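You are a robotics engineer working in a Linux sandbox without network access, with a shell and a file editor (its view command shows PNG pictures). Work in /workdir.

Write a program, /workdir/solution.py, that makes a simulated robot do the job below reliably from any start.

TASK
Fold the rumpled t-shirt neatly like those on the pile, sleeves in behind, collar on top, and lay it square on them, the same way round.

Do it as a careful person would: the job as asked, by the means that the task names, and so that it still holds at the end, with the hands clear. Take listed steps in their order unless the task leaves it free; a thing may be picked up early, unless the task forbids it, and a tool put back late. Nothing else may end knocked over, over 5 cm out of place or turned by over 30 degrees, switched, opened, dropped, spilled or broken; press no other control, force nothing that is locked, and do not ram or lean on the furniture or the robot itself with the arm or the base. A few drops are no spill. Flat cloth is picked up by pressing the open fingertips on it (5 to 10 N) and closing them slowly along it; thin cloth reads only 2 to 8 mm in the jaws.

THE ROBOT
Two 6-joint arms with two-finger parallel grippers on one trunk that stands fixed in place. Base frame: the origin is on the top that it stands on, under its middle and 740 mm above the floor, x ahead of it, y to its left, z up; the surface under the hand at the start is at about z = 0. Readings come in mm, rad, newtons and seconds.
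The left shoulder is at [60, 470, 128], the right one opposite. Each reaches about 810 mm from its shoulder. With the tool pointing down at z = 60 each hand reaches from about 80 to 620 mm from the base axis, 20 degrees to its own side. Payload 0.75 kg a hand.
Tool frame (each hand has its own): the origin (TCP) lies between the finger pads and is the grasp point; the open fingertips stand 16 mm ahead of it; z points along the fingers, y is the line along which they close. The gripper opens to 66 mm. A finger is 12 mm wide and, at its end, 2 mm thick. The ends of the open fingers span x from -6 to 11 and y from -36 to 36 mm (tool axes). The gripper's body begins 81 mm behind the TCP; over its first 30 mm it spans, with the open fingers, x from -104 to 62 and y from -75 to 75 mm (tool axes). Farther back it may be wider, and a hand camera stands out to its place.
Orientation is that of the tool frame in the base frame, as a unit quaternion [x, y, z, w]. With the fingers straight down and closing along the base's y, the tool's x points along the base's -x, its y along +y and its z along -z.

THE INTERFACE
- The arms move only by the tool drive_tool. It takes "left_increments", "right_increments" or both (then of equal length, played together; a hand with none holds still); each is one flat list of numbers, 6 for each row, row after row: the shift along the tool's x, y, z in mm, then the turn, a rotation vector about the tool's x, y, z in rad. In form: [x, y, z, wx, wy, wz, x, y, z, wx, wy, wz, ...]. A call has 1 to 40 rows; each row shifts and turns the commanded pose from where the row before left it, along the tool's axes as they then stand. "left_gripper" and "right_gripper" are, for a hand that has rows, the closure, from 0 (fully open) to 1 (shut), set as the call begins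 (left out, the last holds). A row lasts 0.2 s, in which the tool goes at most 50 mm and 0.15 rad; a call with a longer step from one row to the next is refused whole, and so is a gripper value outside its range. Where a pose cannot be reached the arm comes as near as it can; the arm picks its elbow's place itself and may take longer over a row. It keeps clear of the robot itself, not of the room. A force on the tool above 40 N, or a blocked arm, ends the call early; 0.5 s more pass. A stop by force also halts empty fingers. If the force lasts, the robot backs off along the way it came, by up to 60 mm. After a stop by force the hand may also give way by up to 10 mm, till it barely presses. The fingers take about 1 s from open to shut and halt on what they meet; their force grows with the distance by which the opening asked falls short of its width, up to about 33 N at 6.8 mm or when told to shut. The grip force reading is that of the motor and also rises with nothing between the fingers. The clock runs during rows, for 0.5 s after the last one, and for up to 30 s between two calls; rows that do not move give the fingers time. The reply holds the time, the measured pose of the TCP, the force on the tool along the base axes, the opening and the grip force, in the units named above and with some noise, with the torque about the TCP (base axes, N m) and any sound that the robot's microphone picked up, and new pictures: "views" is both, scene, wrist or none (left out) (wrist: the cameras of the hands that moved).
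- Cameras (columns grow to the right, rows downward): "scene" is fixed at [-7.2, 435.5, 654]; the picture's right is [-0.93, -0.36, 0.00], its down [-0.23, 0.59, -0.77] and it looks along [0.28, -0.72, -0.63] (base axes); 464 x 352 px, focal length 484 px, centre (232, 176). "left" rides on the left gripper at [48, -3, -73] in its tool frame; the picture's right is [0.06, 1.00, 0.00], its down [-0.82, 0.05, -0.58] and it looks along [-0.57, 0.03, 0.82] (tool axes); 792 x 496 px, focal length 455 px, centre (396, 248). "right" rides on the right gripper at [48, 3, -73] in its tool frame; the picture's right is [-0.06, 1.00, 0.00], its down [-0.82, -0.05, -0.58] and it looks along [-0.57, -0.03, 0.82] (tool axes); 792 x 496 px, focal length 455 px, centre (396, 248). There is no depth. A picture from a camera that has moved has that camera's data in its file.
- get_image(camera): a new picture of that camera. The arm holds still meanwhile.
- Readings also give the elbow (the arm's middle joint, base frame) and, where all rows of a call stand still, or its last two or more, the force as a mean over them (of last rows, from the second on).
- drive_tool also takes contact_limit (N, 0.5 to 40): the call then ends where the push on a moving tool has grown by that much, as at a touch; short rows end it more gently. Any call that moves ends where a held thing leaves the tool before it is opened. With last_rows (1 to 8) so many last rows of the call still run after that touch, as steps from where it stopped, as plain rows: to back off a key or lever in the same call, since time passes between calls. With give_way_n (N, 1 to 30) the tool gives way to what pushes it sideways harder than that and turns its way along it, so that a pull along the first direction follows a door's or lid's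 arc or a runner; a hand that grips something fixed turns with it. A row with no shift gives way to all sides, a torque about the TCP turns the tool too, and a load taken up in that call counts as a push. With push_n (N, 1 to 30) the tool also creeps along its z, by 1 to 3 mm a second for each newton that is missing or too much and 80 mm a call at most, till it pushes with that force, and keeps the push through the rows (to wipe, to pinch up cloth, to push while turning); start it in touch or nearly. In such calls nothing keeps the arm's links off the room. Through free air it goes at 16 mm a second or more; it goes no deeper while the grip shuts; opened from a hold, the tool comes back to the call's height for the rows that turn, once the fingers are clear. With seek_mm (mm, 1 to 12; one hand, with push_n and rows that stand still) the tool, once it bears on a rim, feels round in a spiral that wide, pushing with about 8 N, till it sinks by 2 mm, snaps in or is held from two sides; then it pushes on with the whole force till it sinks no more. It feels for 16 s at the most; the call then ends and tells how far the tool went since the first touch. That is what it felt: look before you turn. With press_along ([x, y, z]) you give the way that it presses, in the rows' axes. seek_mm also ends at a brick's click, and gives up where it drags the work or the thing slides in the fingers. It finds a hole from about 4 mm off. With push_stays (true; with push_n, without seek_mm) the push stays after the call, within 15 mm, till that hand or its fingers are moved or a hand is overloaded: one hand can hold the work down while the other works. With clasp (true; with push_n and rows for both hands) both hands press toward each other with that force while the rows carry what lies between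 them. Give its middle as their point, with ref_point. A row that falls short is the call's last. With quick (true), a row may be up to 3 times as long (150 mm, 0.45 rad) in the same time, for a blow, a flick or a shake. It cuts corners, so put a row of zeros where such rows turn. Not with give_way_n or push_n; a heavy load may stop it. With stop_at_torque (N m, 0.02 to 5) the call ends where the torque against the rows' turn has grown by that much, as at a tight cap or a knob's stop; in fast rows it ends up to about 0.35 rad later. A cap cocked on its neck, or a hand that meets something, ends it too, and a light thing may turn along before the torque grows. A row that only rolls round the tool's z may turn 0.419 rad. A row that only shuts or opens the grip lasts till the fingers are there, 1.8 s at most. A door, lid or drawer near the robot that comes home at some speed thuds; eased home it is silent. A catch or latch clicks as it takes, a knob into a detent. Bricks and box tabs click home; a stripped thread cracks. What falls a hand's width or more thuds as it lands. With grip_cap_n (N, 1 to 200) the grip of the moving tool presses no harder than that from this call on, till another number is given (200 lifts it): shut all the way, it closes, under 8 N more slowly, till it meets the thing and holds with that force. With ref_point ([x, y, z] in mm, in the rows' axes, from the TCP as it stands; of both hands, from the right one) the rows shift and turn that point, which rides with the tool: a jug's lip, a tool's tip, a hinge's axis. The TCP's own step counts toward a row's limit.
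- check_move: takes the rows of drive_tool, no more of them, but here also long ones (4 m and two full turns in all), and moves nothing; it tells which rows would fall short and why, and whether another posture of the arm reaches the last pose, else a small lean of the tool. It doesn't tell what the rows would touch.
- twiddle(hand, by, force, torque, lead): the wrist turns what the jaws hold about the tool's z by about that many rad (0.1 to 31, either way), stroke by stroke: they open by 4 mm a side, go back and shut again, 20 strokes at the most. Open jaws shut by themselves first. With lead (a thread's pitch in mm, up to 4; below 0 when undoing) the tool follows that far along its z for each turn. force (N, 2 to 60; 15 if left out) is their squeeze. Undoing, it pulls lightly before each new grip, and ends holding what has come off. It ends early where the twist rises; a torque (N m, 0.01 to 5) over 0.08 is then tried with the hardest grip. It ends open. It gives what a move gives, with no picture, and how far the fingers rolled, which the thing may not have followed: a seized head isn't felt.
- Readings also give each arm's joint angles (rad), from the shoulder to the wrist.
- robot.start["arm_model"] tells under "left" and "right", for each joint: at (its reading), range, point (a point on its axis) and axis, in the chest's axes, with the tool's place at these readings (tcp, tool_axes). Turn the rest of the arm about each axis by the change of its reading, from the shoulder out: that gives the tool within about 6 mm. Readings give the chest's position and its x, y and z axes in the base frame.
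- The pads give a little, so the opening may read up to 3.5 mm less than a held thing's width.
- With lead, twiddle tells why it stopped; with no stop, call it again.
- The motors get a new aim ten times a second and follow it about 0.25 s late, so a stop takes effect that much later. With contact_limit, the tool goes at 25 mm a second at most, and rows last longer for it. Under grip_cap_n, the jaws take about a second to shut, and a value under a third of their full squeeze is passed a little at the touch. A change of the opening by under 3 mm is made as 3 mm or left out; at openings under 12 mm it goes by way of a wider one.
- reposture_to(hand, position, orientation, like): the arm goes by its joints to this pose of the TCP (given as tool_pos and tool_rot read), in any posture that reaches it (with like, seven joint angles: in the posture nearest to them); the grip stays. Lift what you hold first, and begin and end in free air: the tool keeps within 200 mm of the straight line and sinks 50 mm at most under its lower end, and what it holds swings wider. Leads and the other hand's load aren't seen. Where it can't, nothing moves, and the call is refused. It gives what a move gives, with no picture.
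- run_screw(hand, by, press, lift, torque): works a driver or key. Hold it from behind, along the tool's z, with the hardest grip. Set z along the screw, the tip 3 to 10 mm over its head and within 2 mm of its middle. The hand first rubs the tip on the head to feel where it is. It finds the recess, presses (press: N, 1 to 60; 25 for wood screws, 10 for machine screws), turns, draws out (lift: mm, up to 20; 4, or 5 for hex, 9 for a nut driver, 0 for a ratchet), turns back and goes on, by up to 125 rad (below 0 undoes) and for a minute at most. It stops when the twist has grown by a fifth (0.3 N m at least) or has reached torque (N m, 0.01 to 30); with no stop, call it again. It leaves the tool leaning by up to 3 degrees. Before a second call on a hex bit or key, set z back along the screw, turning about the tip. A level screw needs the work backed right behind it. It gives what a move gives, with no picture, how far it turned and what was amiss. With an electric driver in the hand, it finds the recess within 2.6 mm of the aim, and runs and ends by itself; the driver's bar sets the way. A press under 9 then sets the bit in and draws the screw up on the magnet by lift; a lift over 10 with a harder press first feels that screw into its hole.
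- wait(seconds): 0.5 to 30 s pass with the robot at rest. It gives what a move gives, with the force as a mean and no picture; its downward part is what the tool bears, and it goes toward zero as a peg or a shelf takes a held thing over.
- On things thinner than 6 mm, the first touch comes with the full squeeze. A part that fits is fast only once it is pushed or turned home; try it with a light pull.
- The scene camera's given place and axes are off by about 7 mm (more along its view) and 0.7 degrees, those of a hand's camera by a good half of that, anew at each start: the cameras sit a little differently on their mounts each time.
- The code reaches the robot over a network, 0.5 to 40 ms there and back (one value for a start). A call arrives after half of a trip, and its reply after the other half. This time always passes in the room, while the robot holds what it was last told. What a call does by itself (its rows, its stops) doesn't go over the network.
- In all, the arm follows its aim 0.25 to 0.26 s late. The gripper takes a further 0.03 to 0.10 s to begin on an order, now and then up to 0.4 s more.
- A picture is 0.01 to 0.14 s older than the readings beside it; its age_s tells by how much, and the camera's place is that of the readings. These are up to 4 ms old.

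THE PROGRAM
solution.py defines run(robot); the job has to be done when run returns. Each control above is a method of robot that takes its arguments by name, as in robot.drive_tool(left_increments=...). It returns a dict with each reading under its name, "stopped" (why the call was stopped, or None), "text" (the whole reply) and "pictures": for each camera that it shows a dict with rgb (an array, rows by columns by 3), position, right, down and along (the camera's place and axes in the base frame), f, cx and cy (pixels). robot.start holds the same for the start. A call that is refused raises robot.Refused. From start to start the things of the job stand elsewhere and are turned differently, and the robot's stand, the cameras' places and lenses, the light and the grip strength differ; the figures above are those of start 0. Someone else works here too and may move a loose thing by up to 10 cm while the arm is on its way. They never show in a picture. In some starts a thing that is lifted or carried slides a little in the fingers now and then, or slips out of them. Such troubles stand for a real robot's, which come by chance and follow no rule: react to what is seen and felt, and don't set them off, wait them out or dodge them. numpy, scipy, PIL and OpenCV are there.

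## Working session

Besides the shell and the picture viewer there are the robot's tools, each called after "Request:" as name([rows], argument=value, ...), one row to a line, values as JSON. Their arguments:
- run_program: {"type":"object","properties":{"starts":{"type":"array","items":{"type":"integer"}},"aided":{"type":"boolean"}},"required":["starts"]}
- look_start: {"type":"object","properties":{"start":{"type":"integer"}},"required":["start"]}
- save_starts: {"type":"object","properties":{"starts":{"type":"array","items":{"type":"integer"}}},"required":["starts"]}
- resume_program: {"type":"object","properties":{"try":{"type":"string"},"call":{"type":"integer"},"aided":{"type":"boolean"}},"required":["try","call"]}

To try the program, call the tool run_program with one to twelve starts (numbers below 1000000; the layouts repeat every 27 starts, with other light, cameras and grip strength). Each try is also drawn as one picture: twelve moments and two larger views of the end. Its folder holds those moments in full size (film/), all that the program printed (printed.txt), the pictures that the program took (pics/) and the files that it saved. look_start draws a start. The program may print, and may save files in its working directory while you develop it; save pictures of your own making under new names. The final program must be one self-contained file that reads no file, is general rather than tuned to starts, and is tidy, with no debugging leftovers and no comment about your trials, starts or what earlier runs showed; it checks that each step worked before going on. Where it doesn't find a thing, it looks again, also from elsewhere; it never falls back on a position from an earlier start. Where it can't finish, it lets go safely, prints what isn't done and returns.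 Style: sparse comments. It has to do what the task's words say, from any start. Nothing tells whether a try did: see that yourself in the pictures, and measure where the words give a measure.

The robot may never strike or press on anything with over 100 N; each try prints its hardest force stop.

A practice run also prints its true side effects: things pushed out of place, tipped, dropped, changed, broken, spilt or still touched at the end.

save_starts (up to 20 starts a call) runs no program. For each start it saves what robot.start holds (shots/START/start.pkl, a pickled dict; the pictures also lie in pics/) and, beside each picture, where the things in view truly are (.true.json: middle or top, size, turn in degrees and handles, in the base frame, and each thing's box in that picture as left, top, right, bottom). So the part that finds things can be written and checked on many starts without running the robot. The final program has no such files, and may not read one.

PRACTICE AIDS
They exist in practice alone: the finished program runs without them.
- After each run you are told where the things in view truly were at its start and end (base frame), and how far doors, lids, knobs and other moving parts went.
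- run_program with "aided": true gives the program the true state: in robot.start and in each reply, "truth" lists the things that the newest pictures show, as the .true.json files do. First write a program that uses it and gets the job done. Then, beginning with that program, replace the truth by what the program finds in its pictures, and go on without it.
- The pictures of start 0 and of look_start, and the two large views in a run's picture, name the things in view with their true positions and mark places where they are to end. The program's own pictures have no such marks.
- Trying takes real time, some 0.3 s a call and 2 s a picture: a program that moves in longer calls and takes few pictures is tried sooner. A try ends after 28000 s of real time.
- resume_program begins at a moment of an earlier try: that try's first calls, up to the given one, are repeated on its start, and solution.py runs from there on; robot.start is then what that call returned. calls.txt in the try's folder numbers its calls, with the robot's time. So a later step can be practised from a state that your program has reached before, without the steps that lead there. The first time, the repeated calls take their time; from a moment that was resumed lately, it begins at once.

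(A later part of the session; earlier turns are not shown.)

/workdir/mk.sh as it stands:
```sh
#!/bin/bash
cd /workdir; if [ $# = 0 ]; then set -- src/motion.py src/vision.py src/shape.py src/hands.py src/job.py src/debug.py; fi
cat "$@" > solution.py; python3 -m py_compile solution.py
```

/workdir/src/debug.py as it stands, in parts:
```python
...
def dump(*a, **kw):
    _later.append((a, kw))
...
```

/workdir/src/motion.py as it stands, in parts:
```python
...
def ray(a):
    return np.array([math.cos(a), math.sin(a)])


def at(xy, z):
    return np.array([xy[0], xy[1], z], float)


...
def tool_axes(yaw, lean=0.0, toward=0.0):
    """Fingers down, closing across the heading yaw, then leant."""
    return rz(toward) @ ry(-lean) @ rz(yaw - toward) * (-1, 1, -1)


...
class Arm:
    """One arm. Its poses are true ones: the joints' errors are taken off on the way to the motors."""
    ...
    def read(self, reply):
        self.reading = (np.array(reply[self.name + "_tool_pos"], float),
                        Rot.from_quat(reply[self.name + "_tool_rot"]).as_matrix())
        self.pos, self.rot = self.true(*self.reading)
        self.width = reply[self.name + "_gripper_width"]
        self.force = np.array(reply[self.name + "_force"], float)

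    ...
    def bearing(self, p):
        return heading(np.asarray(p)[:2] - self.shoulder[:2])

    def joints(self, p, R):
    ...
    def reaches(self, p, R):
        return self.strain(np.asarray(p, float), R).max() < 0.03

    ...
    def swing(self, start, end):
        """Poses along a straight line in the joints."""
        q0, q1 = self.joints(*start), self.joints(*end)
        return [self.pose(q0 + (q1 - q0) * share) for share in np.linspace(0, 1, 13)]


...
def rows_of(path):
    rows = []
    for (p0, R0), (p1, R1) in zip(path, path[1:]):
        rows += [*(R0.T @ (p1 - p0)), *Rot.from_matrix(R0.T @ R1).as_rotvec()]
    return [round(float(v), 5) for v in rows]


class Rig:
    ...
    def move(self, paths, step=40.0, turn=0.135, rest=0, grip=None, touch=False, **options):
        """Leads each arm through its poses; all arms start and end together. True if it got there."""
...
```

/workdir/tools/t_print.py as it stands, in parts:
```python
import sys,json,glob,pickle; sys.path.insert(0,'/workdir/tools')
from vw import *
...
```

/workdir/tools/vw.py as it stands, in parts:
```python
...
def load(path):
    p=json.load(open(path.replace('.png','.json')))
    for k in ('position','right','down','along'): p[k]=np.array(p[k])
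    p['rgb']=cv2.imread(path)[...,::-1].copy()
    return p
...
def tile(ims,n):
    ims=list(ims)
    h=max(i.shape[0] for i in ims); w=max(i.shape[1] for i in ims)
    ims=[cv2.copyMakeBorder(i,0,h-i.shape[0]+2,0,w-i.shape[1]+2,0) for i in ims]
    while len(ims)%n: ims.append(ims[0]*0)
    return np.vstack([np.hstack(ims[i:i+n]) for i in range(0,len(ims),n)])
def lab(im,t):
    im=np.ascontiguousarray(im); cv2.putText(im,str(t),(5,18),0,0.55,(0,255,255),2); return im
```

View /workdir/runs/017_start9/film.png

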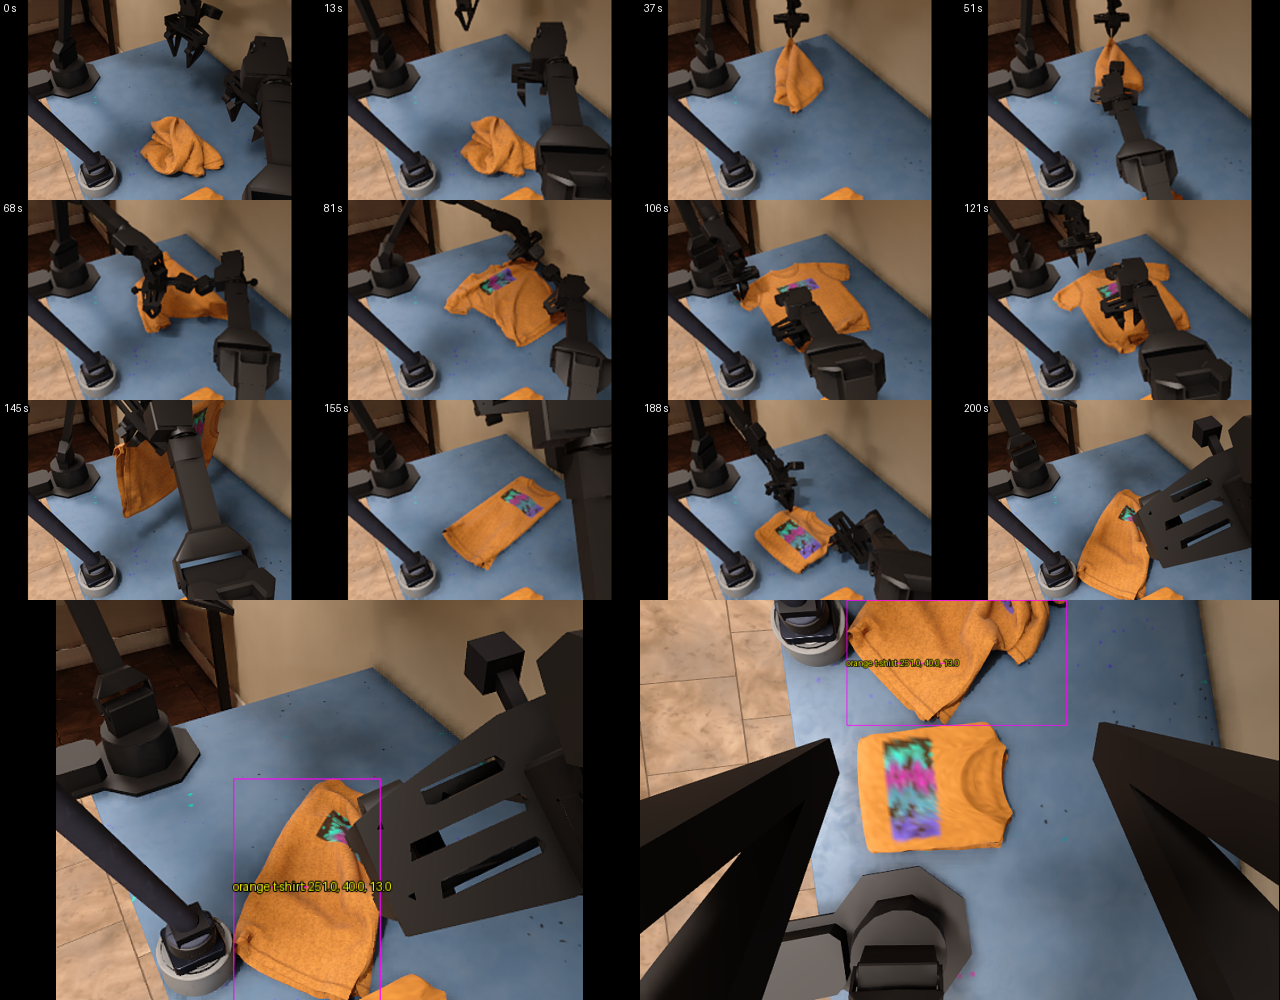

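```bash
cd /workdir && cat > tools/pp.py <<'E'
"""pp.py out scale ncols files...: tile pictures"""
import sys; sys.path.insert(0,'/workdir/tools')
from vw import *
sc=float(sys.argv[1]); n=int(sys.argv[2]); ims=[]
for f in sys.argv[3:]:
    crop=None
    if '@' in f: f,c=f.split('@'); crop=[int(v) for v in c.split(',')]
    im=cv2.imread(f)
    if crop: im=im[crop[1]:crop[3],crop[0]:crop[2]]
    ims.append(lab(cv2.resize(im,None,fx=sc,fy=sc,interpolation=cv2.INTER_CUBIC if sc>1 else cv2.INTER_AREA),f.split('start')[-1].replace('/pics/',' ')[:-4]))
h=max(i.shape[0] for i in ims); w=max(i.shape[1] for i in ims)
ims=[cv2.copyMakeBorder(i,0,h-i.shape[0],0,w-i.shape[1],cv2.BORDER_CONSTANT) for i in ims]
cv2.imwrite('/workdir/view/b.png',tile(ims,n))
E
cat tools/vw.py; P=runs/017_start9/pics; python3 tools/pp.py 0.9 2 $P/080_left.png $P/080_right.png $P/093_left.png $P/093_right.png; grep truth runs/017_start9/log.txt | tail -5 | cut -c1-400
```

```text
import numpy as np, cv2, json, pickle, glob, os
def load(path):
    p=json.load(open(path.replace('.png','.json')))
    for k in ('position','right','down','along'): p[k]=np.array(p[k])
    p['rgb']=cv2.imread(path)[...,::-1].copy()
    return p
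def project(p,P):
    d=np.asarray(P,float)-p['position']; z=d@p['along']
    return np.stack([p['cx']+p['f']*(d@p['right'])/z,p['cy']+p['f']*(d@p['down'])/z],-1),z
def top(p,z=0,xr=(-100,700),yr=(-650,750),s=2.,grid=True):
    X,Y=np.meshgrid(np.arange(xr[1],xr[0],-s),np.arange(yr[1],yr[0],-s),indexing='ij')
    uv,d=project(p,np.stack([X,Y,np.full_like(X,z)],-1)); uv[d<1]=-9
    im=cv2.remap(p['rgb'][...,::-1],uv[...,0].astype('f4')-.5,uv[...,1].astype('f4')-.5,cv2.INTER_CUBIC)
    if grid:
        for x in range(int(np.ceil(xr[0]/100))*100,int(xr[1]),100):
            for y in range(int(np.ceil(yr[0]/100))*100,int(yr[1]),100):
                cv2.drawMarker(im,(int((yr[1]-y)/s),int((xr[1]-x)/s)),(255,255,255) if x and y else (0,255,255),0,5)
    return im
def tile(ims,n):
    ims=list(ims)
    h=max(i.shape[0] for i in ims); w=max(i.shape[1] for i in ims)
    ims=[cv2.copyMakeBorder(i,0,h-i.shape[0]+2,0,w-i.shape[1]+2,0) for i in ims]
    while len(ims)%n: ims.append(ims[0]*0)
    return np.vstack([np.hstack(ims[i:i+n]) for i in range(0,len(ims),n)])
def lab(im,t):
    im=np.ascontiguousarray(im); cv2.putText(im,str(t),(5,18),0,0.55,(0,255,255),2); return im
[192]     truth [[48, -83, 2], [173, -160, 2], [81, -288, 111], [62, -74, 128]] neck [94.0, -198.0, 181.0] open 0.22 top 240.0 {'corners': [[38.0, -28.0, 26.0], [-14.0, -90.0, 81.0], [86.0, -300.0, 117.0], [187.0, -150.0, 16.0]]}
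[195]     truth [[67, -36, 2], [167, -149, 2], [312, -60, 1], [276, 174, 1]] neck [384.0, 104.0, 2.0] open 0.52 top 55.0 {'corners': [[329.0, 213.0, 29.0], [44.0, -16.0, 13.0], [173.0, -159.0, 2.0], [406.0, 56.0, 7.0]]}
[197]     truth [[67, -36, 2], [167, -149, 2], [311, -62, 1], [275, 173, 1]] neck [386.0, 104.0, 2.0] open 0.54 top 57.0 {'corners': [[346.0, 233.0, 10.0], [45.0, -15.0, 3.0], [173.0, -158.0, 2.0], [408.0, 57.0, 2.0]]}
[198]     truth [[67, -36, 2], [167, -149, 2], [311, -62, 1], [275, 173, 1]] neck [387.0, 105.0, 2.0] open 0.54 top 58.0 {'corners': [[346.0, 234.0, 10.0], [45.0, -15.0, 3.0], [173.0, -158.0, 2.0], [409.0, 58.0, 2.0]]}
[200]     truth [[67, -36, 2], [167, -149, 2], [311, -62, 1], [275, 173, 1]] neck [387.0, 105.0, 2.0] open 0.54 top 58.0 {'corners': [[346.0, 234.0, 10.0], [45.0, -15.0, 3.0], [173.0, -158.0, 2.0], [409.0, 58.0, 2.0]]}
```

View /workdir/view/b.png

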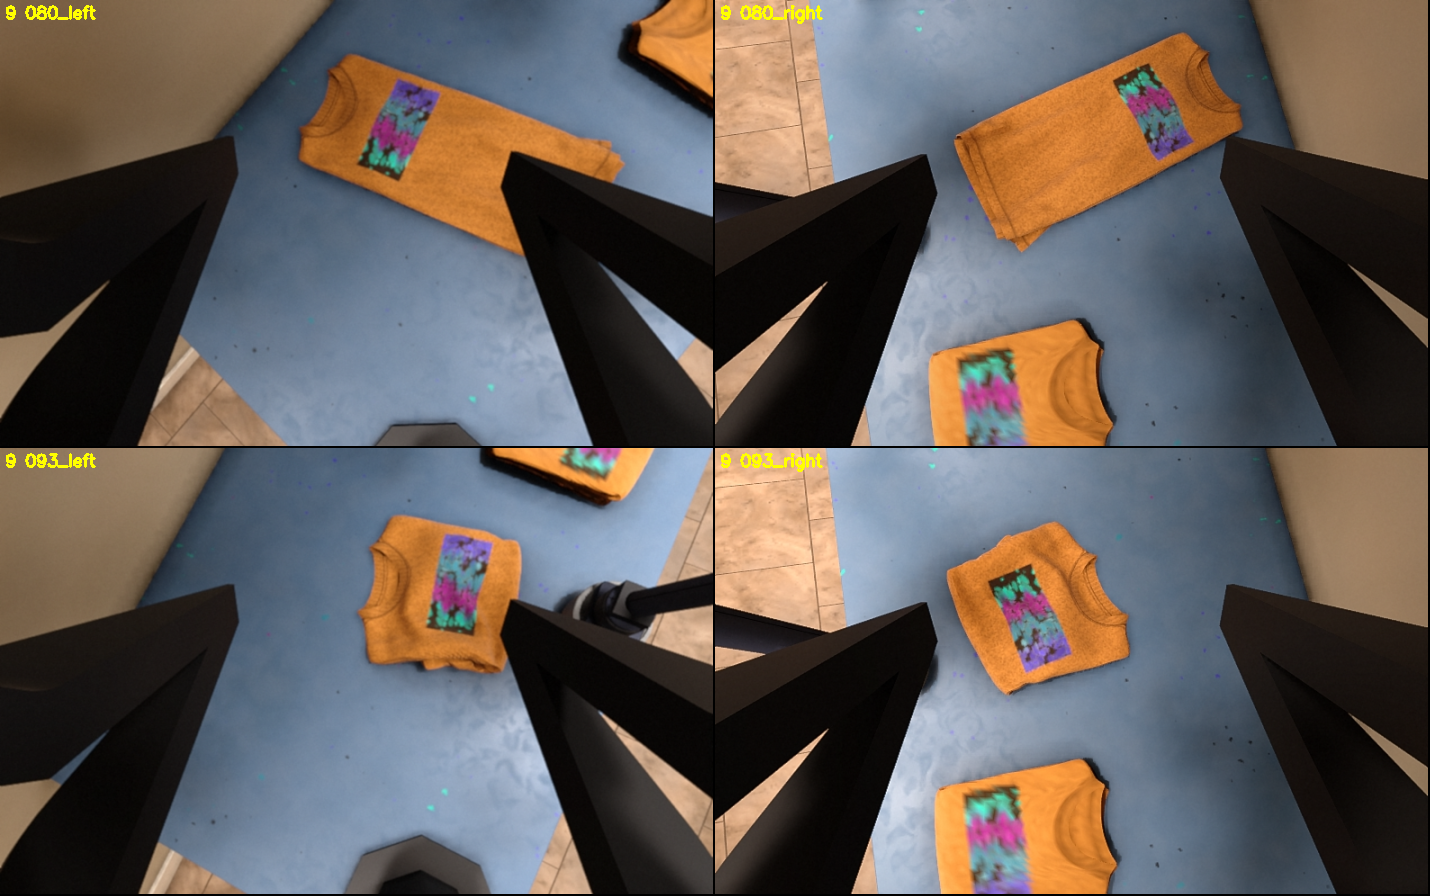

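```bash
cd /workdir && grep truth runs/017_start9/log.txt | sed -n '/^\[15[0-9]\]/,$p' | cut -c1-230 | head -20; cat runs/017_start9/calls.txt | sed -n '55,106p' | cut -c1-120; cat runs/017_start9/printed.txt; nproc
```

```text
[150]     truth [[123, 78, 2], [177, -54, 2], [433, 169, 1], [464, 106, 5]] neck [543.0, 143.0, 2.0] open 0.53 top 40.0 {'corners': [[513.0, 234.0, 6.0], [117.0, 103.0, 13.0], [179.0, -64.0, 3.0], [561.0, 61.0, 7.0]]}
[151]     truth [[130, 83, 2], [179, -53, 2], [435, 170, 1], [465, 106, 5]] neck [544.0, 142.0, 2.0] open 0.54 top 35.0 {'corners': [[511.0, 234.0, 7.0], [122.0, 117.0, 4.0], [181.0, -63.0, 3.0], [562.0, 60.0, 5.0]]}
[152]     truth [[130, 83, 2], [179, -53, 2], [435, 170, 1], [465, 106, 5]] neck [544.0, 142.0, 2.0] open 0.54 top 34.0 {'corners': [[511.0, 234.0, 7.0], [122.0, 117.0, 3.0], [181.0, -63.0, 3.0], [562.0, 60.0, 5.0]]}
[155]     truth [[130, 83, 2], [179, -53, 2], [435, 170, 1], [465, 106, 5]] neck [544.0, 142.0, 2.0] open 0.54 top 34.0 {'corners': [[511.0, 234.0, 7.0], [122.0, 117.0, 3.0], [181.0, -63.0, 3.0], [562.0, 60.0, 5.0]]}
[157]     truth [[130, 83, 2], [179, -53, 2], [435, 170, 1], [465, 106, 5]] neck [544.0, 142.0, 2.0] open 0.54 top 34.0 {'corners': [[511.0, 234.0, 7.0], [122.0, 117.0, 3.0], [181.0, -63.0, 3.0], [562.0, 60.0, 5.0]]}
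[158]     truth [[130, 83, 2], [179, -53, 2], [434, 171, 1], [465, 106, 5]] neck [544.0, 143.0, 2.0] open 0.54 top 34.0 {'corners': [[510.0, 234.0, 7.0], [122.0, 117.0, 3.0], [181.0, -63.0, 3.0], [562.0, 60.0, 5.0]]}
[160]     truth [[130, 84, 2], [179, -53, 2], [434, 171, 1], [465, 106, 5]] neck [544.0, 143.0, 2.0] open 0.54 top 34.0 {'corners': [[510.0, 234.0, 7.0], [122.0, 117.0, 3.0], [181.0, -63.0, 3.0], [562.0, 60.0, 5.0]]}
[161]     truth [[130, 84, 2], [179, -53, 2], [434, 171, 1], [465, 106, 5]] neck [544.0, 143.0, 2.0] open 0.54 top 34.0 {'corners': [[510.0, 234.0, 7.0], [122.0, 117.0, 3.0], [181.0, -63.0, 3.0], [562.0, 60.0, 5.0]]}
[162]     truth [[130, 83, 2], [181, -53, 2], [434, 171, 1], [465, 106, 5]] neck [544.0, 143.0, 2.0] open 0.54 top 30.0 {'corners': [[510.0, 234.0, 7.0], [122.0, 123.0, 12.0], [184.0, -63.0, 3.0], [562.0, 60.0, 5.0]]}
[163]     truth [[130, 83, 2], [181, -53, 2], [434, 171, 1], [465, 106, 5]] neck [544.0, 143.0, 2.0] open 0.54 top 30.0 {'corners': [[510.0, 234.0, 7.0], [122.0, 123.0, 12.0], [184.0, -63.0, 3.0], [562.0, 60.0, 5.0]]}
[169]     truth [[138, 89, 2], [193, -52, 2], [426, 167, 1], [457, 102, 5]] neck [534.0, 138.0, 2.0] open 0.51 top 29.0 {'corners': [[500.0, 230.0, 9.0], [130.0, 129.0, 12.0], [195.0, -61.0, 2.0], [552.0, 56.0, 10.0]]}
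[173]     truth [[174, 106, 1], [220, -34, 1], [241, 70, 1], [257, 67, 10]] neck [311.0, 63.0, 2.0] open 0.29 top 48.0 {'corners': [[262.0, 179.0, 14.0], [94.0, 116.0, 8.0], [152.0, -68.0, 6.0], [327.0, -43.0, 5.0]]}
[175]     truth [[176, 107, 1], [225, -32, 1], [244, 72, 1], [261, 72, 8]] neck [316.0, 68.0, 2.0] open 0.3 top 48.0 {'corners': [[265.0, 183.0, 8.0], [98.0, 121.0, 15.0], [162.0, -63.0, 7.0], [335.0, -37.0, 5.0]]}
[176]     truth [[177, 108, 1], [224, -32, 1], [244, 72, 1], [261, 71, 8]] neck [317.0, 68.0, 2.0] open 0.31 top 50.0 {'corners': [[266.0, 184.0, 7.0], [97.0, 121.0, 19.0], [153.0, -66.0, 10.0], [335.0, -38.0, 5.0]]}
[178]     truth [[177, 108, 1], [224, -32, 1], [244, 72, 1], [261, 71, 8]] neck [317.0, 68.0, 2.0] open 0.31 top 50.0 {'corners': [[266.0, 184.0, 7.0], [97.0, 121.0, 19.0], [153.0, -66.0, 10.0], [335.0, -38.0, 5.0]]}
[181]     truth [[177, 108, 1], [224, -32, 1], [244, 72, 1], [261, 71, 8]] neck [317.0, 68.0, 2.0] open 0.31 top 50.0 {'corners': [[266.0, 184.0, 7.0], [97.0, 121.0, 19.0], [153.0, -66.0, 10.0], [335.0, -38.0, 5.0]]}
[182]     truth [[177, 108, 1], [224, -32, 1], [244, 72, 1], [261, 71, 8]] neck [317.0, 68.0, 2.0] open 0.31 top 50.0 {'corners': [[266.0, 184.0, 7.0], [97.0, 121.0, 19.0], [153.0, -66.0, 10.0], [335.0, -38.0, 5.0]]}
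[184]     truth [[177, 108, 1], [224, -32, 1], [244, 72, 1], [261, 71, 8]] neck [317.0, 68.0, 2.0] open 0.31 top 50.0 {'corners': [[266.0, 184.0, 7.0], [97.0, 121.0, 19.0], [153.0, -66.0, 10.0], [335.0, -38.0, 5.0]]}
[185]     truth [[177, 108, 1], [224, -32, 1], [244, 72, 1], [261, 71, 8]] neck [317.0, 68.0, 2.0] open 0.31 top 50.0 {'corners': [[266.0, 184.0, 7.0], [97.0, 121.0, 19.0], [153.0, -66.0, 10.0], [335.0, -38.0, 5.0]]}
[188]     truth [[177, 108, 1], [225, -32, 1], [245, 74, 1], [262, 69, 5]] neck [318.0, 68.0, 2.0] open 0.3 top 49.0 {'corners': [[269.0, 172.0, 12.0], [97.0, 120.0, 12.0], [155.0, -67.0, 10.0], [329.0, -26.0, 7.0]]}
55 140.1 s drive_tool
56 144.7 s drive_tool
57 147.1 s drive_tool
58 149.8 s drive_tool
59 151.0 s drive_tool
60 152.2 s drive_tool
61 154.9 s drive_tool
62 157.1 s drive_tool
63 158.2 s drive_tool
64 159.8 s drive_tool
65 160.7 s drive_tool
66 161.8 s drive_tool
67 163.0 s drive_tool
68 168.7 s drive_tool
69 173.0 s drive_tool
70 175.0 s drive_tool
71 176.2 s drive_tool
72 178.3 s drive_tool
73 180.9 s drive_tool
74 182.1 s drive_tool
75 183.6 s drive_tool
76 184.6 s drive_tool
77 188.3 s drive_tool
78 192.2 s drive_tool
79 195.4 s drive_tool
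80 196.9 s drive_tool
81 198.1 s drive_tool
82 200.4 s drive_tool
2
```

```bash
cd /workdir && cat tools/dry.py; ls exp tools; ls runs | sed 's/_start.*//' | uniq -c | tr '\n' ' '; cat runs/017_start9/pics/080_left.json
```

```text
"""dry.py [layouts]: kinematic run on canned masks for the piles of the given layouts"""
import sys,os,json,glob,time; sys.path.insert(0,'/workdir/tools'); os.chdir('/tmp')
import numpy as np, cv2
from fake import Fake
ns={}; exec(open('/workdir/solution.py').read(),ns)
Slab=ns['Slab']; poly=lambda p: ns['filled'](np.array(p,float)); M=lambda n: cv2.imread(f'/workdir/runs/011_start7/{n}.png',0)>0
flat=[(340+x,y) for x,y in ns['PATTERNS'][0]]
cut=lambda lo,hi,y0=-99,dy=0:[(np.clip(x,lo,hi),max(y,y0)+dy) for x,y in flat]
J=ns['Job']; ns['dump']=lambda *a,**k:None; ns['Logged'].CAP=1e3
verbose='-v' in sys.argv
ns['log']=lambda *a: print(*[round(float(x),2) if isinstance(x,float) else x for x in a]) if verbose or a[0] in('ENDED','no side hold') else last.append(a)
for V in [int(v) for v in sys.argv[1:] if v!='-v'] or range(23):
    last=[]
    t=json.load(open(sorted(glob.glob(f'/workdir/shots/{V}/pics/*scene.true.json'))[0])); t=t['things']
    p=max([x for x in t if 'folded' in x['name']],key=lambda x:x['centre'][2]); yaw=np.radians([v for k,v in p.items() if 'turn' in k or 'yaw' in k][0]+90)
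    rough=[(x+(10 if y>300 else 0)*(1 if V%2 else -1),y-(30 if y>300 else 0)) for x,y in flat]; one=[(340+x,y) for x,y in ns['PATTERNS'][1+V%2]]
    laid=poly([(460,535),(420,330),(330,60),(290,100),(300,300)])
    masks=[M('m00_heap'),laid,M('m02_diag'),poly(rough),poly(one),'strip','packet']
    def shirt(s,z=4):
        m=masks.pop(0); s.print=None if len(masks)>3 else 1
        if isinstance(m,str):
            q=s.strip_place(); m=poly(q.corners() if m=='strip' else Slab(q.place(-137),q.yaw,229,189).corners())
        s.mask=m; return m
    def survey(s): s.wall=s.left.wall=s.right.wall=600; s.note_pile(Slab(p['centre'][:2],yaw,229,189,42))
    J.survey=survey; J.shirt=shirt
    ns['_chosen'].clear(); f=Fake(ns,V); t0=time.time(); ns['run'](f)
    print(V,np.round(p['centre'][:2]),round(yaw,2),'bad',f.bad,'t',round(f.t),'gap',round(f.mingap),'cpu',round(time.time()-t0,1),[(round(a[1]),round(a[3])) for a in last if a[0]=='lay from'])
exp:
common.py
e1.py
e2.py
e3.py
e4.py
e5.py
k1.py
k2.py
k3.py

tools:
cal0.py
cal1.py
cal2.py
cal3.py
dry.py
fake.py
fit_base.py
fit_base2.py
fit_hand.py
heap.py
lg.sh
pp.py
scan_strip.py
sheet.py
sheet2.py
show.py
t_cal.py
t_pile.py
t_print.py
t_shape.py
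top.py
vw.py
      1 002       1 004       1 005       4 006      12 007       8 008       1 009       1 010      12 011       2 012       2 013      12 014       2 015      12 016      12 017 {"position": [263.3, 262.3, 583.7], "right": [-0.7598, -0.6278, -0.1693], "down": [-0.6163, 0.7783, -0.1204], "along": [0.2073, 0.0129, -0.9782], "f": 454.9, "cx": 396.0, "cy": 248.0, "age_s": 0.102}
```

```bash
cd /workdir && grep -h "robot's body" runs/01[4-7]*/log.txt | cut -c1-230 | head -30; cat runs/013_start7/printed.txt | head -40 | cut -c1-250; sed -n '/^def run/,$p' runs/013_start7/solution.py | tail -40
```

```text
[187] !!#67 n32 L[152, 362, 51] w2.0 Fz1.0 R[195, 24, 18] w3.2 Fz11.6  {'left hand ou': "row 32 (row 32: the arm would meet the robot's body; short by 40.0 mm and 0.0 rad)"}
[198] !!#72 n3 L[141, 356, 57] w36.0 Fz6.8 R[211, 12, 57] w36.0 Fz3.2  {'left hand ou': "row 2 (row 2: the arm would meet the robot's body; short by 4.0 mm and 0.0 rad)"}
[214] !!#79 n3 L[142, 354, 51] w36.0 Fz5.3 R[205, 13, 29] w36.0 Fz3.0  {'left hand ou': "row 3 (row 3: the arm would meet the robot's body; short by 19.0 mm and 0.0 rad)"}
[230] !!#86 n3 L[140, 358, 64] w36.0 Fz6.5 R[200, 25, 56] w35.8 Fz4.7  {'left hand ou': "row 2 (row 2: the arm would meet the robot's body; short by 15.0 mm and 0.0 rad)"}
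[228] !!#89 n11 L[97, -136, 90] w5.0 Fz1.2 R[79, -373, 109] w2.0 Fz6.2  {'right hand o': "row 10 (row 10: the arm would meet the robot's body; short by 17.0 mm and 0.052 rad)"}
[192] !!#78 n18 L[64, -87, 217] w3.3 Fz-3.9 R[63, -294, 237] w4.0 Fz4.6  {'right hand o': "row 16 (row 16: the arm would meet the robot's body; short by 26.0 mm and 0.035 rad)"}
[200] !!#82 n11 L[168, 119, 444] w66.0 Fz-3.4 R[108, -292, 486] w65.7 Fz8.4  {'right hand o': "row 9 (row 9: the arm would meet the robot's body; short by 9.0 mm and 0.035 rad)"}
def run(robot):
    g = Rig(robot); L, R = g.left, g.right
    rng = np.random.default_rng(int(abs(L.p[0] * 10)))
    g.move({L: L.swing(*L.upright([300, 260, 260])), R: R.swing(*R.upright([330, -170, 260]))}, grip=0.5)
    out = []
    c = np.array([310, -30, 200.0])
    def draw(arm):
        b = arm.bearing(c)
        return tool_axes(b + rng.uniform(-2.7, 2.7), rng.uniform(0, 0.9), b + rng.uniform(-1.2, 1.2))
    for i in range(12):
        RR = draw(R)
        while not R.reaches(c, RR, 0.1): RR = draw(R)
        g.move({R: R.swing(c, RR)}, step=80, turn=0.25, quick=True, rest=2)
        for j in range(22):
            while True:
                a = rng.uniform(0, 2.2); near = c + [0, 0, rng.uniform(-20, 20)]; far = near + 280 * at(ray(a), 0); RL = draw(L)
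                if all(L.reaches(p, RL, 0.05) for p in (far, near + 0.3 * (far - near))): break
            sw = L.swing(far, RL); sw = sw[len(sw) // 4::max(1, len(sw) // 4)][:3]
            way = [(L.p, L.R)] + sw + [(far, RL)]; k0 = len(way) - 1
            way += [(far + (near - far) * k / 28, RL) for k in range(1, 29)]
            try: r = robot.check_move(left_increments=rows_of(way))
            except robot.Refused as e: r = {'text': 'refused ' + str(e)}
            out.append((far, near, RL, R.pos, R.rot, k0, r['text']))
    pickle.dump(out, open('probe.pkl', 'wb'))
```

```bash
cd /workdir && cat > exp/p2.py <<'E'

import pickle
def run(robot):
    g = Rig(robot); L, R = g.left, g.right
    rng = np.random.default_rng(int(abs(L.p[0] * 10)))
    up = lambda arm, p: (np.array(p, float), tool_axes(arm.bearing(p)))
    g.move({L: L.swing((L.p, L.R), up(L, [380, 420, 300])), R: R.swing((R.p, R.R), up(R, [350, -300, 300]))}, grip=0.5, step=80, turn=0.25, quick=True, rest=2)
    out = []
    for j in range(350):
        while True:
            b = rng.uniform(0.3, 1.9); z = rng.uniform(60, 300) if j % 3 else rng.uniform(300, 520)
            far = at(R.shoulder[:2] + 370 * ray(b), z); near = at(R.shoulder[:2] + 70 * ray(b), z)
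            RR = tool_axes(b + rng.uniform(-2.7, 2.95), rng.uniform(0, 1.0), b + rng.uniform(-1.4, 1.4))
            if all(R.reaches(far + s * (near - far), RR) for s in (0, 0.2, 0.4)): break
        sw = R.swing((R.p, R.R), (far, RR))[3:12:3]
        way = [(R.p, R.R)] + sw + [(far, RR)]; k0 = len(way) - 1
        way += [(far + (near - far) * k / 30, RR) for k in range(1, 31)]
        try: r = robot.check_move(right_increments=rows_of(way))
        except robot.Refused as e: r = {'text': 'refused ' + str(e)}
        out.append((far, near, RR, k0, r['text']))
    pickle.dump(out, open('probe.pkl', 'wb'))
E
./mk.sh src/motion.py exp/p2.py
```

```text
(no output)
```

Request:
run_program(starts=[7,9], aided=true)

```text
start 7: the program ran to its end; ended at 2 s after 351 calls; force stops 0; side effects: none; picture: runs/018_start7/film.png
truly, at the start (base frame, mm): orange t-shirt middle [254.0, 144.0, 26.0], its own corners (two of the hem, then the upper outer ends) [[272.0, 139.0, 1.0], [235.0, 194.0, 1.0], [212.0, 229.0, 5.0], [324.0, 74.0, 1.0]], the middle of its top edge [248.0, 259.0, 1.0], 24% lying open; folded orange t-shirt middle [122.0, -178.0, 31.0], turned -83.0 degrees; folded orange t-shirt middle [135.0, -180.0, 10.0], turned -85.0 degrees
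truly, at the end (base frame, mm): orange t-shirt middle [254.0, 144.0, 26.0], its own corners (two of the hem, then the upper outer ends) [[272.0, 139.0, 1.0], [235.0, 194.0, 1.0], [212.0, 229.0, 5.0], [324.0, 74.0, 1.0]], the middle of its top edge [248.0, 259.0, 1.0], 24% lying open; folded orange t-shirt middle [122.0, -178.0, 31.0], turned -83.0 degrees; folded orange t-shirt middle [135.0, -180.0, 10.0], turned -85.0 degrees

start 9: the program ran to its end; ended at 13 s after 351 calls; force stops 0; side effects: none; picture: runs/018_start9/film.png
truly, at the start (base frame, mm): orange t-shirt middle [248.0, -20.0, 26.0], its own corners (two of the hem, then the upper outer ends) [[265.0, -29.0, 1.0], [239.0, 33.0, 1.0], [222.0, 72.0, 5.0], [303.0, -102.0, 1.0]], the middle of its top edge [264.0, 94.0, 1.0], 24% lying open; folded orange t-shirt middle [144.0, -256.0, 31.0], turned -93.0 degrees
truly, at the end (base frame, mm): orange t-shirt middle [248.0, -20.0, 26.0], its own corners (two of the hem, then the upper outer ends) [[265.0, -29.0, 1.0], [239.0, 33.0, 1.0], [222.0, 72.0, 5.0], [303.0, -102.0, 1.0]], the middle of its top edge [264.0, 94.0, 1.0], 24% lying open; folded orange t-shirt middle [144.0, -256.0, 31.0], turned -93.0 degrees
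```

```bash
cd /workdir && cat > tools/fit_self.py <<'E'
import pickle,re,sys,numpy as np,collections
ns={}; exec(open('/workdir/src/motion.py').read(),ns); globals().update(ns)
st=pickle.load(open('/workdir/shots/7/start.pkl','rb')); R=Arm('right',st)
D=[];why=collections.Counter()
for s in (7,9):
    for far,near,RR,k0,text in pickle.load(open(f'/workdir/runs/018_start{s}/probe.pkl','rb')):
        m=re.search(r'row (\d+): ([^;]*);',text)
        why[m.group(2) if m else text[:60]]+=1
        if not m: k=31;w='ok'
        else: k=int(m.group(1))-k0; w=m.group(2)
        km=next((i for i in range(31) if not R.reaches(far+(near-far)*i/30,RR)),31)
        D.append((far,near,RR,k,km,w))
print(why); print(text[:600])
bad=[d for d in D if d[3]<d[4]]
print(len(D),len(bad))
np.set_printoptions(precision=2,suppress=True,linewidth=200)
for far,near,RR,k,km,w in bad[:40]:
    p=far+(near-far)*k/30; wr=p-R.hand*RR[:,2]-R.shoulder
    print(k,km,w[-12:],np.round(p),'wrist r,z',round(np.hypot(*wr[:2])),round(wr[2]),R.joints(p,RR))
pickle.dump(D,open('/tmp/self.pkl','wb')); print(R.upper,R.fore,R.hand,R.limits)
E
python3 tools/fit_self.py
```

```text
Counter({"the arm would meet the robot's body": 322, 'joint 5 at its end (1 is at the shoulder)': 165, 'every row is in reach': 164, 'joint 6 at its end (1 is at the shoulder)': 31, "the arm can't take that pose from this posture": 17, 'joint 5, 6 at its end (1 is at the shoulder)': 1})
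right hand would fall short: row 25, 26, 27, 28, 29, 30, 31, 32, 33, 34 (row 25: the arm would meet the robot's body; short by 12.0 mm and 0.0 rad; no clear posture reaches the last pose from here)
700 52
30 31 robot's body [ 114. -425.  162.] wrist r,z 146 162 [-0.73 -0.64  2.6   0.39  1.97 -1.35]
28 29 he shoulder) [ 137. -424.  198.] wrist r,z 20 246 [-1.17 -1.24  2.5   0.52  2.01  2.9 ]
28 29 robot's body [ 144. -437.  345.] wrist r,z 41 403 [ 1.29 -0.92  1.87 -0.42  2.08  0.24]
23 24 robot's body [ 165. -377.   72.] wrist r,z 129 136 [ 1.12 -0.67  2.71 -0.31  1.12  1.11]
30 31 this posture [ 115. -426.  199.] wrist r,z 13 257 [-1.12 -1.26  2.46  0.4   2.06  0.82]
21 22 this posture [ 142. -332.  499.] wrist r,z 11 495 [-0.25 -0.78  1.43  0.99  1.97  0.27]
28 30 robot's body [ 138. -426.  148.] wrist r,z 161 143 [-0.73 -0.53  2.61  0.46  1.86 -2.06]
29 30 robot's body [ 113. -410.  171.] wrist r,z 133 181 [-0.56 -0.73  2.58  0.44  1.97 -2.95]
30 31 he shoulder) [ 120. -434.  209.] wrist r,z 15 267 [-1.14 -1.23  2.42  0.4   2.04  2.96]
26 27 robot's body [ 104. -369.  325.] wrist r,z 4 366 [ 0.34 -1.09  2.04  0.42  1.78 -1.16]
30 31 robot's body [ 114. -425.  192.] wrist r,z 147 201 [-0.63 -0.69  2.49  0.4   2.07 -0.66]
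23 24 robot's body [ 140. -355.   73.] wrist r,z 137 145 [ 0.97 -0.64  2.67 -0.01  1.11 -1.21]
14 15 robot's body [ 196. -284.  493.] wrist r,z 79 486 [ 1.31 -0.65  1.44 -0.43  1.52  1.59]
24 26 robot's body [ 103. -347.  305.] wrist r,z 91 373 [ 1.3  -0.83  1.97 -0.04  1.81  0.26]
30 31 robot's body [ 115. -426.  171.] wrist r,z 53 225 [-0.76 -1.12  2.55  0.38  1.92  0.71]
22 23 robot's body [ 200. -417.  503.] wrist r,z 51 532 [ 1.25 -0.59  1.18 -0.75  2.13 -2.41]
25 26 this posture [ 149. -389.  249.] wrist r,z 13 282 [-0.61 -1.22  2.37  0.65  1.84 -0.15]
26 27 robot's body [ 131. -386.  292.] wrist r,z 48 352 [ 1.26 -0.99  2.08 -0.22  1.77 -1.57]
28 29 robot's body [  78. -382.  182.] wrist r,z 58 211 [-0.57 -1.1   2.6   0.51  2.11 -2.63]
27 28 this posture [ 140. -409.  395.] wrist r,z 6 443 [ 0.81 -0.93  1.7  -0.09  1.88  0.08]
19 20 robot's body [ 172. -329.  322.] wrist r,z 22 314 [ 1.25 -1.13  2.24 -0.34  1.17  2.39]
26 27 robot's body [  95. -366.  439.] wrist r,z 10 484 [ 0.87 -0.81  1.49  0.22  1.97 -1.79]
28 29 this posture [ 100. -389.  210.] wrist r,z 14 260 [-0.5  -1.25  2.45  0.51  1.99 -2.33]
25 26 robot's body [ 171. -425.  209.] wrist r,z 32 232 [-1.4  -1.21  2.54  0.72  2.04 -0.61]
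30 31 robot's body [ 121. -436.  170.] wrist r,z 109 209 [-0.75 -0.86  2.54  0.36  1.93 -0.36]
27 28 robot's body [ 140. -410.  183.] wrist r,z 22 221 [-1.35 -1.27  2.59  0.56  2.11  0.53]
30 31 robot's body [  88. -406.  223.] wrist r,z 3 282 [-0.48 -1.25  2.37  0.4   2.03 -1.33]
23 24 robot's body [ 138. -354.  394.] wrist r,z 100 458 [ 1.3  -0.66  1.57 -0.26  2.05  0.09]
23 24 robot's body [ 180. -398.  187.] wrist r,z 45 181 [-1.32 -1.18  2.71  0.85  2.03 -2.37]
20 22 robot's body [ 201. -375.   64.] wrist r,z 89 118 [ 0.63 -0.84  2.84 -0.04  0.72  0.94]
25 26 robot's body [ 109. -360.  283.] wrist r,z 33 335 [ 1.3  -1.06  2.16 -0.09  1.6  -1.2 ]
29 30 robot's body [ 116. -413.  198.] wrist r,z 30 262 [ 1.28 -1.18  2.44 -0.19  1.68  1.48]
23 24 robot's body [ 170. -384.   76.] wrist r,z 122 141 [ 0.28 -0.71  2.71  0.29  1.12 -2.75]
23 24 robot's body [ 188. -412.   78.] wrist r,z 105 144 [ 0.69 -0.81  2.74 -0.21  1.07  1.15]
24 25 robot's body [ 175. -410.   96.] wrist r,z 108 164 [ 0.73 -0.83  2.68 -0.17  1.2  -0.79]
20 21 robot's body [ 218. -408.  364.] wrist r,z 15 355 [ 1.19 -1.09  2.08 -0.68  1.47 -1.36]
23 24 robot's body [ 185. -407.   70.] wrist r,z 135 141 [ 0.49 -0.65  2.68 -0.02  1.08 -1.1 ]
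25 26 this posture [ 126. -370.  295.] wrist r,z 11 326 [-0.67 -1.15  2.2   0.75  2.08 -1.98]
24 26 robot's body [ 178. -416.  184.] wrist r,z 44 197 [-1.24 -1.18  2.66  0.76  1.92  0.8 ]
24 25 this posture [ 107. -349.  279.] wrist r,z 11 304 [-0.14 -1.19  2.28  0.72  1.84  0.26]
305.8355440428728 300.0176661465121 199.81251212073784 [[-3.05  3.05]
 [-1.82  1.22]
 [ 0.03  3.11]
 [-3.05  3.05]
 [-1.83  2.2 ]
 [-3.05  3.05]]
```

```bash
cd /workdir && for d in runs/017_*; do echo "${d##*start}: $(grep -h '\] shirt' $d/log.txt | tail -n +3 | sed -e 's/shirt //' -e 's/True/T/g' -e 's/False/F/g' | head -4 | tr '\n' '|')"; done
```

```text
0: [86] 0.9 2.81 389.16 246.15 1.72 65.48 53.35 T T T|[112] 0.95 2.62 400.1 308.24 1.53 26.54 18.27 T T F|[135] 1.02 1.29 418.26 305.16 1.63 19.06 19.06 T T F|[156] 1.03 1.56 433.37 303.88 1.62 9.73 13.8 T F T|
1: [84] 0.91 2.85 397.94 278.01 1.67 46.28 31.36 T T T|[111] 1.06 1.53 431.29 303.2 1.57 16.98 7.55 T T F|[139] 1.02 1.5 433.25 292.21 1.61 17.06 12.15 T T F|[170] 0.98 1.38 427.93 281.85 1.64 29.08 19.64 T T F|
10: [80] 0.95 2.41 407.92 252.79 1.7 54.69 21.67 T T T|[109] 1.0 1.67 427.91 277.12 1.55 24.33 9.54 T T F|[138] 0.98 2.05 429.13 274.81 1.58 31.42 12.46 T T F|[168] 0.98 1.73 427.86 272.7 1.57 26.56 12.43 T T F|
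11: [82] 0.97 2.29 403.7 311.33 1.64 19.16 42.87 T T T|[106] 0.99 1.98 427.31 299.98 1.54 16.58 16.58 T F T|[125] 0.97 2.16 425.81 297.07 1.52 16.67 16.67 T F T|[148] 0.97 2.03 428.7 280.0 1.57 16.16 23.27 T F T|
2: [91] 0.8 2.98 355.8 259.83 1.57 68.84 59.53 T T T|[113] 0.85 2.56 366.27 246.75 1.76 70.89 60.43 T T T|[136] 1.0 2.86 392.44 304.59 1.46 48.98 9.56 T T T|[163] 1.03 2.01 430.2 296.19 1.59 14.17 11.34 T T F|
3: [80] 0.98 2.32 418.47 288.07 1.63 24.78 17.92 T T T|[107] 1.02 1.38 432.01 294.78 1.6 14.76 13.06 T T F|[134] 0.98 1.58 430.25 285.57 1.62 26.13 22.01 T T F|[161] 0.95 1.42 429.11 275.04 1.64 34.04 22.86 T T F|
4: [80] 0.88 2.38 399.76 222.95 1.75 90.59 23.65 T T T|[107] 1.01 1.87 421.64 298.58 1.59 18.46 9.42 T T F|[126] 0.99 2.52 420.24 297.96 1.66 17.31 13.46 T T F|[149] 0.99 1.77 421.99 309.76 1.65 16.83 16.83 T T F|
5: [107] 0.58 53.49 425.16 309.29 -2.48 0.74 0.12 F F T|[152] 0.71 16.84 399.93 215.3 1.61 99.78 67.93 F F T|[192] 0.63 3.57 375.07 177.51 -2.17 58.14 194.18 F F T|[240] 0.72 36.16 424.67 309.62 -1.75 0.71 0.71 F T F|
6: [89] 0.97 2.21 409.64 280.23 1.62 29.56 18.75 T T T|[115] 1.04 1.52 434.73 300.79 1.57 15.93 9.98 T T F|[142] 1.01 1.63 433.36 286.98 1.64 19.97 11.97 T T F|[165] 0.99 1.32 431.65 283.84 1.63 25.29 20.39 T T F|
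7: [83] 0.83 2.98 349.1 271.27 1.73 62.84 62.84 T T T|[106] 1.04 1.44 422.92 309.9 1.57 19.01 14.04 T T F|[133] 1.02 1.53 425.19 311.52 1.59 17.02 11.04 T T F|[157] 1.03 1.79 425.4 313.83 1.6 16.43 13.18 T T F|
8: [88] 0.89 2.83 388.22 254.91 1.68 51.54 29.15 T T T|[113] 1.04 1.55 425.89 303.15 1.51 22.66 5.64 T T F|[139] 1.04 1.4 430.12 310.14 1.6 13.26 13.26 T T F|[161] 1.02 2.54 428.41 306.07 1.6 7.44 13.26 T F T|
9: [88] 0.87 17.44 423.13 308.08 1.77 2.03 2.03 T T T|[117] 1.02 3.35 422.72 298.83 1.51 10.01 8.82 T T T|
```

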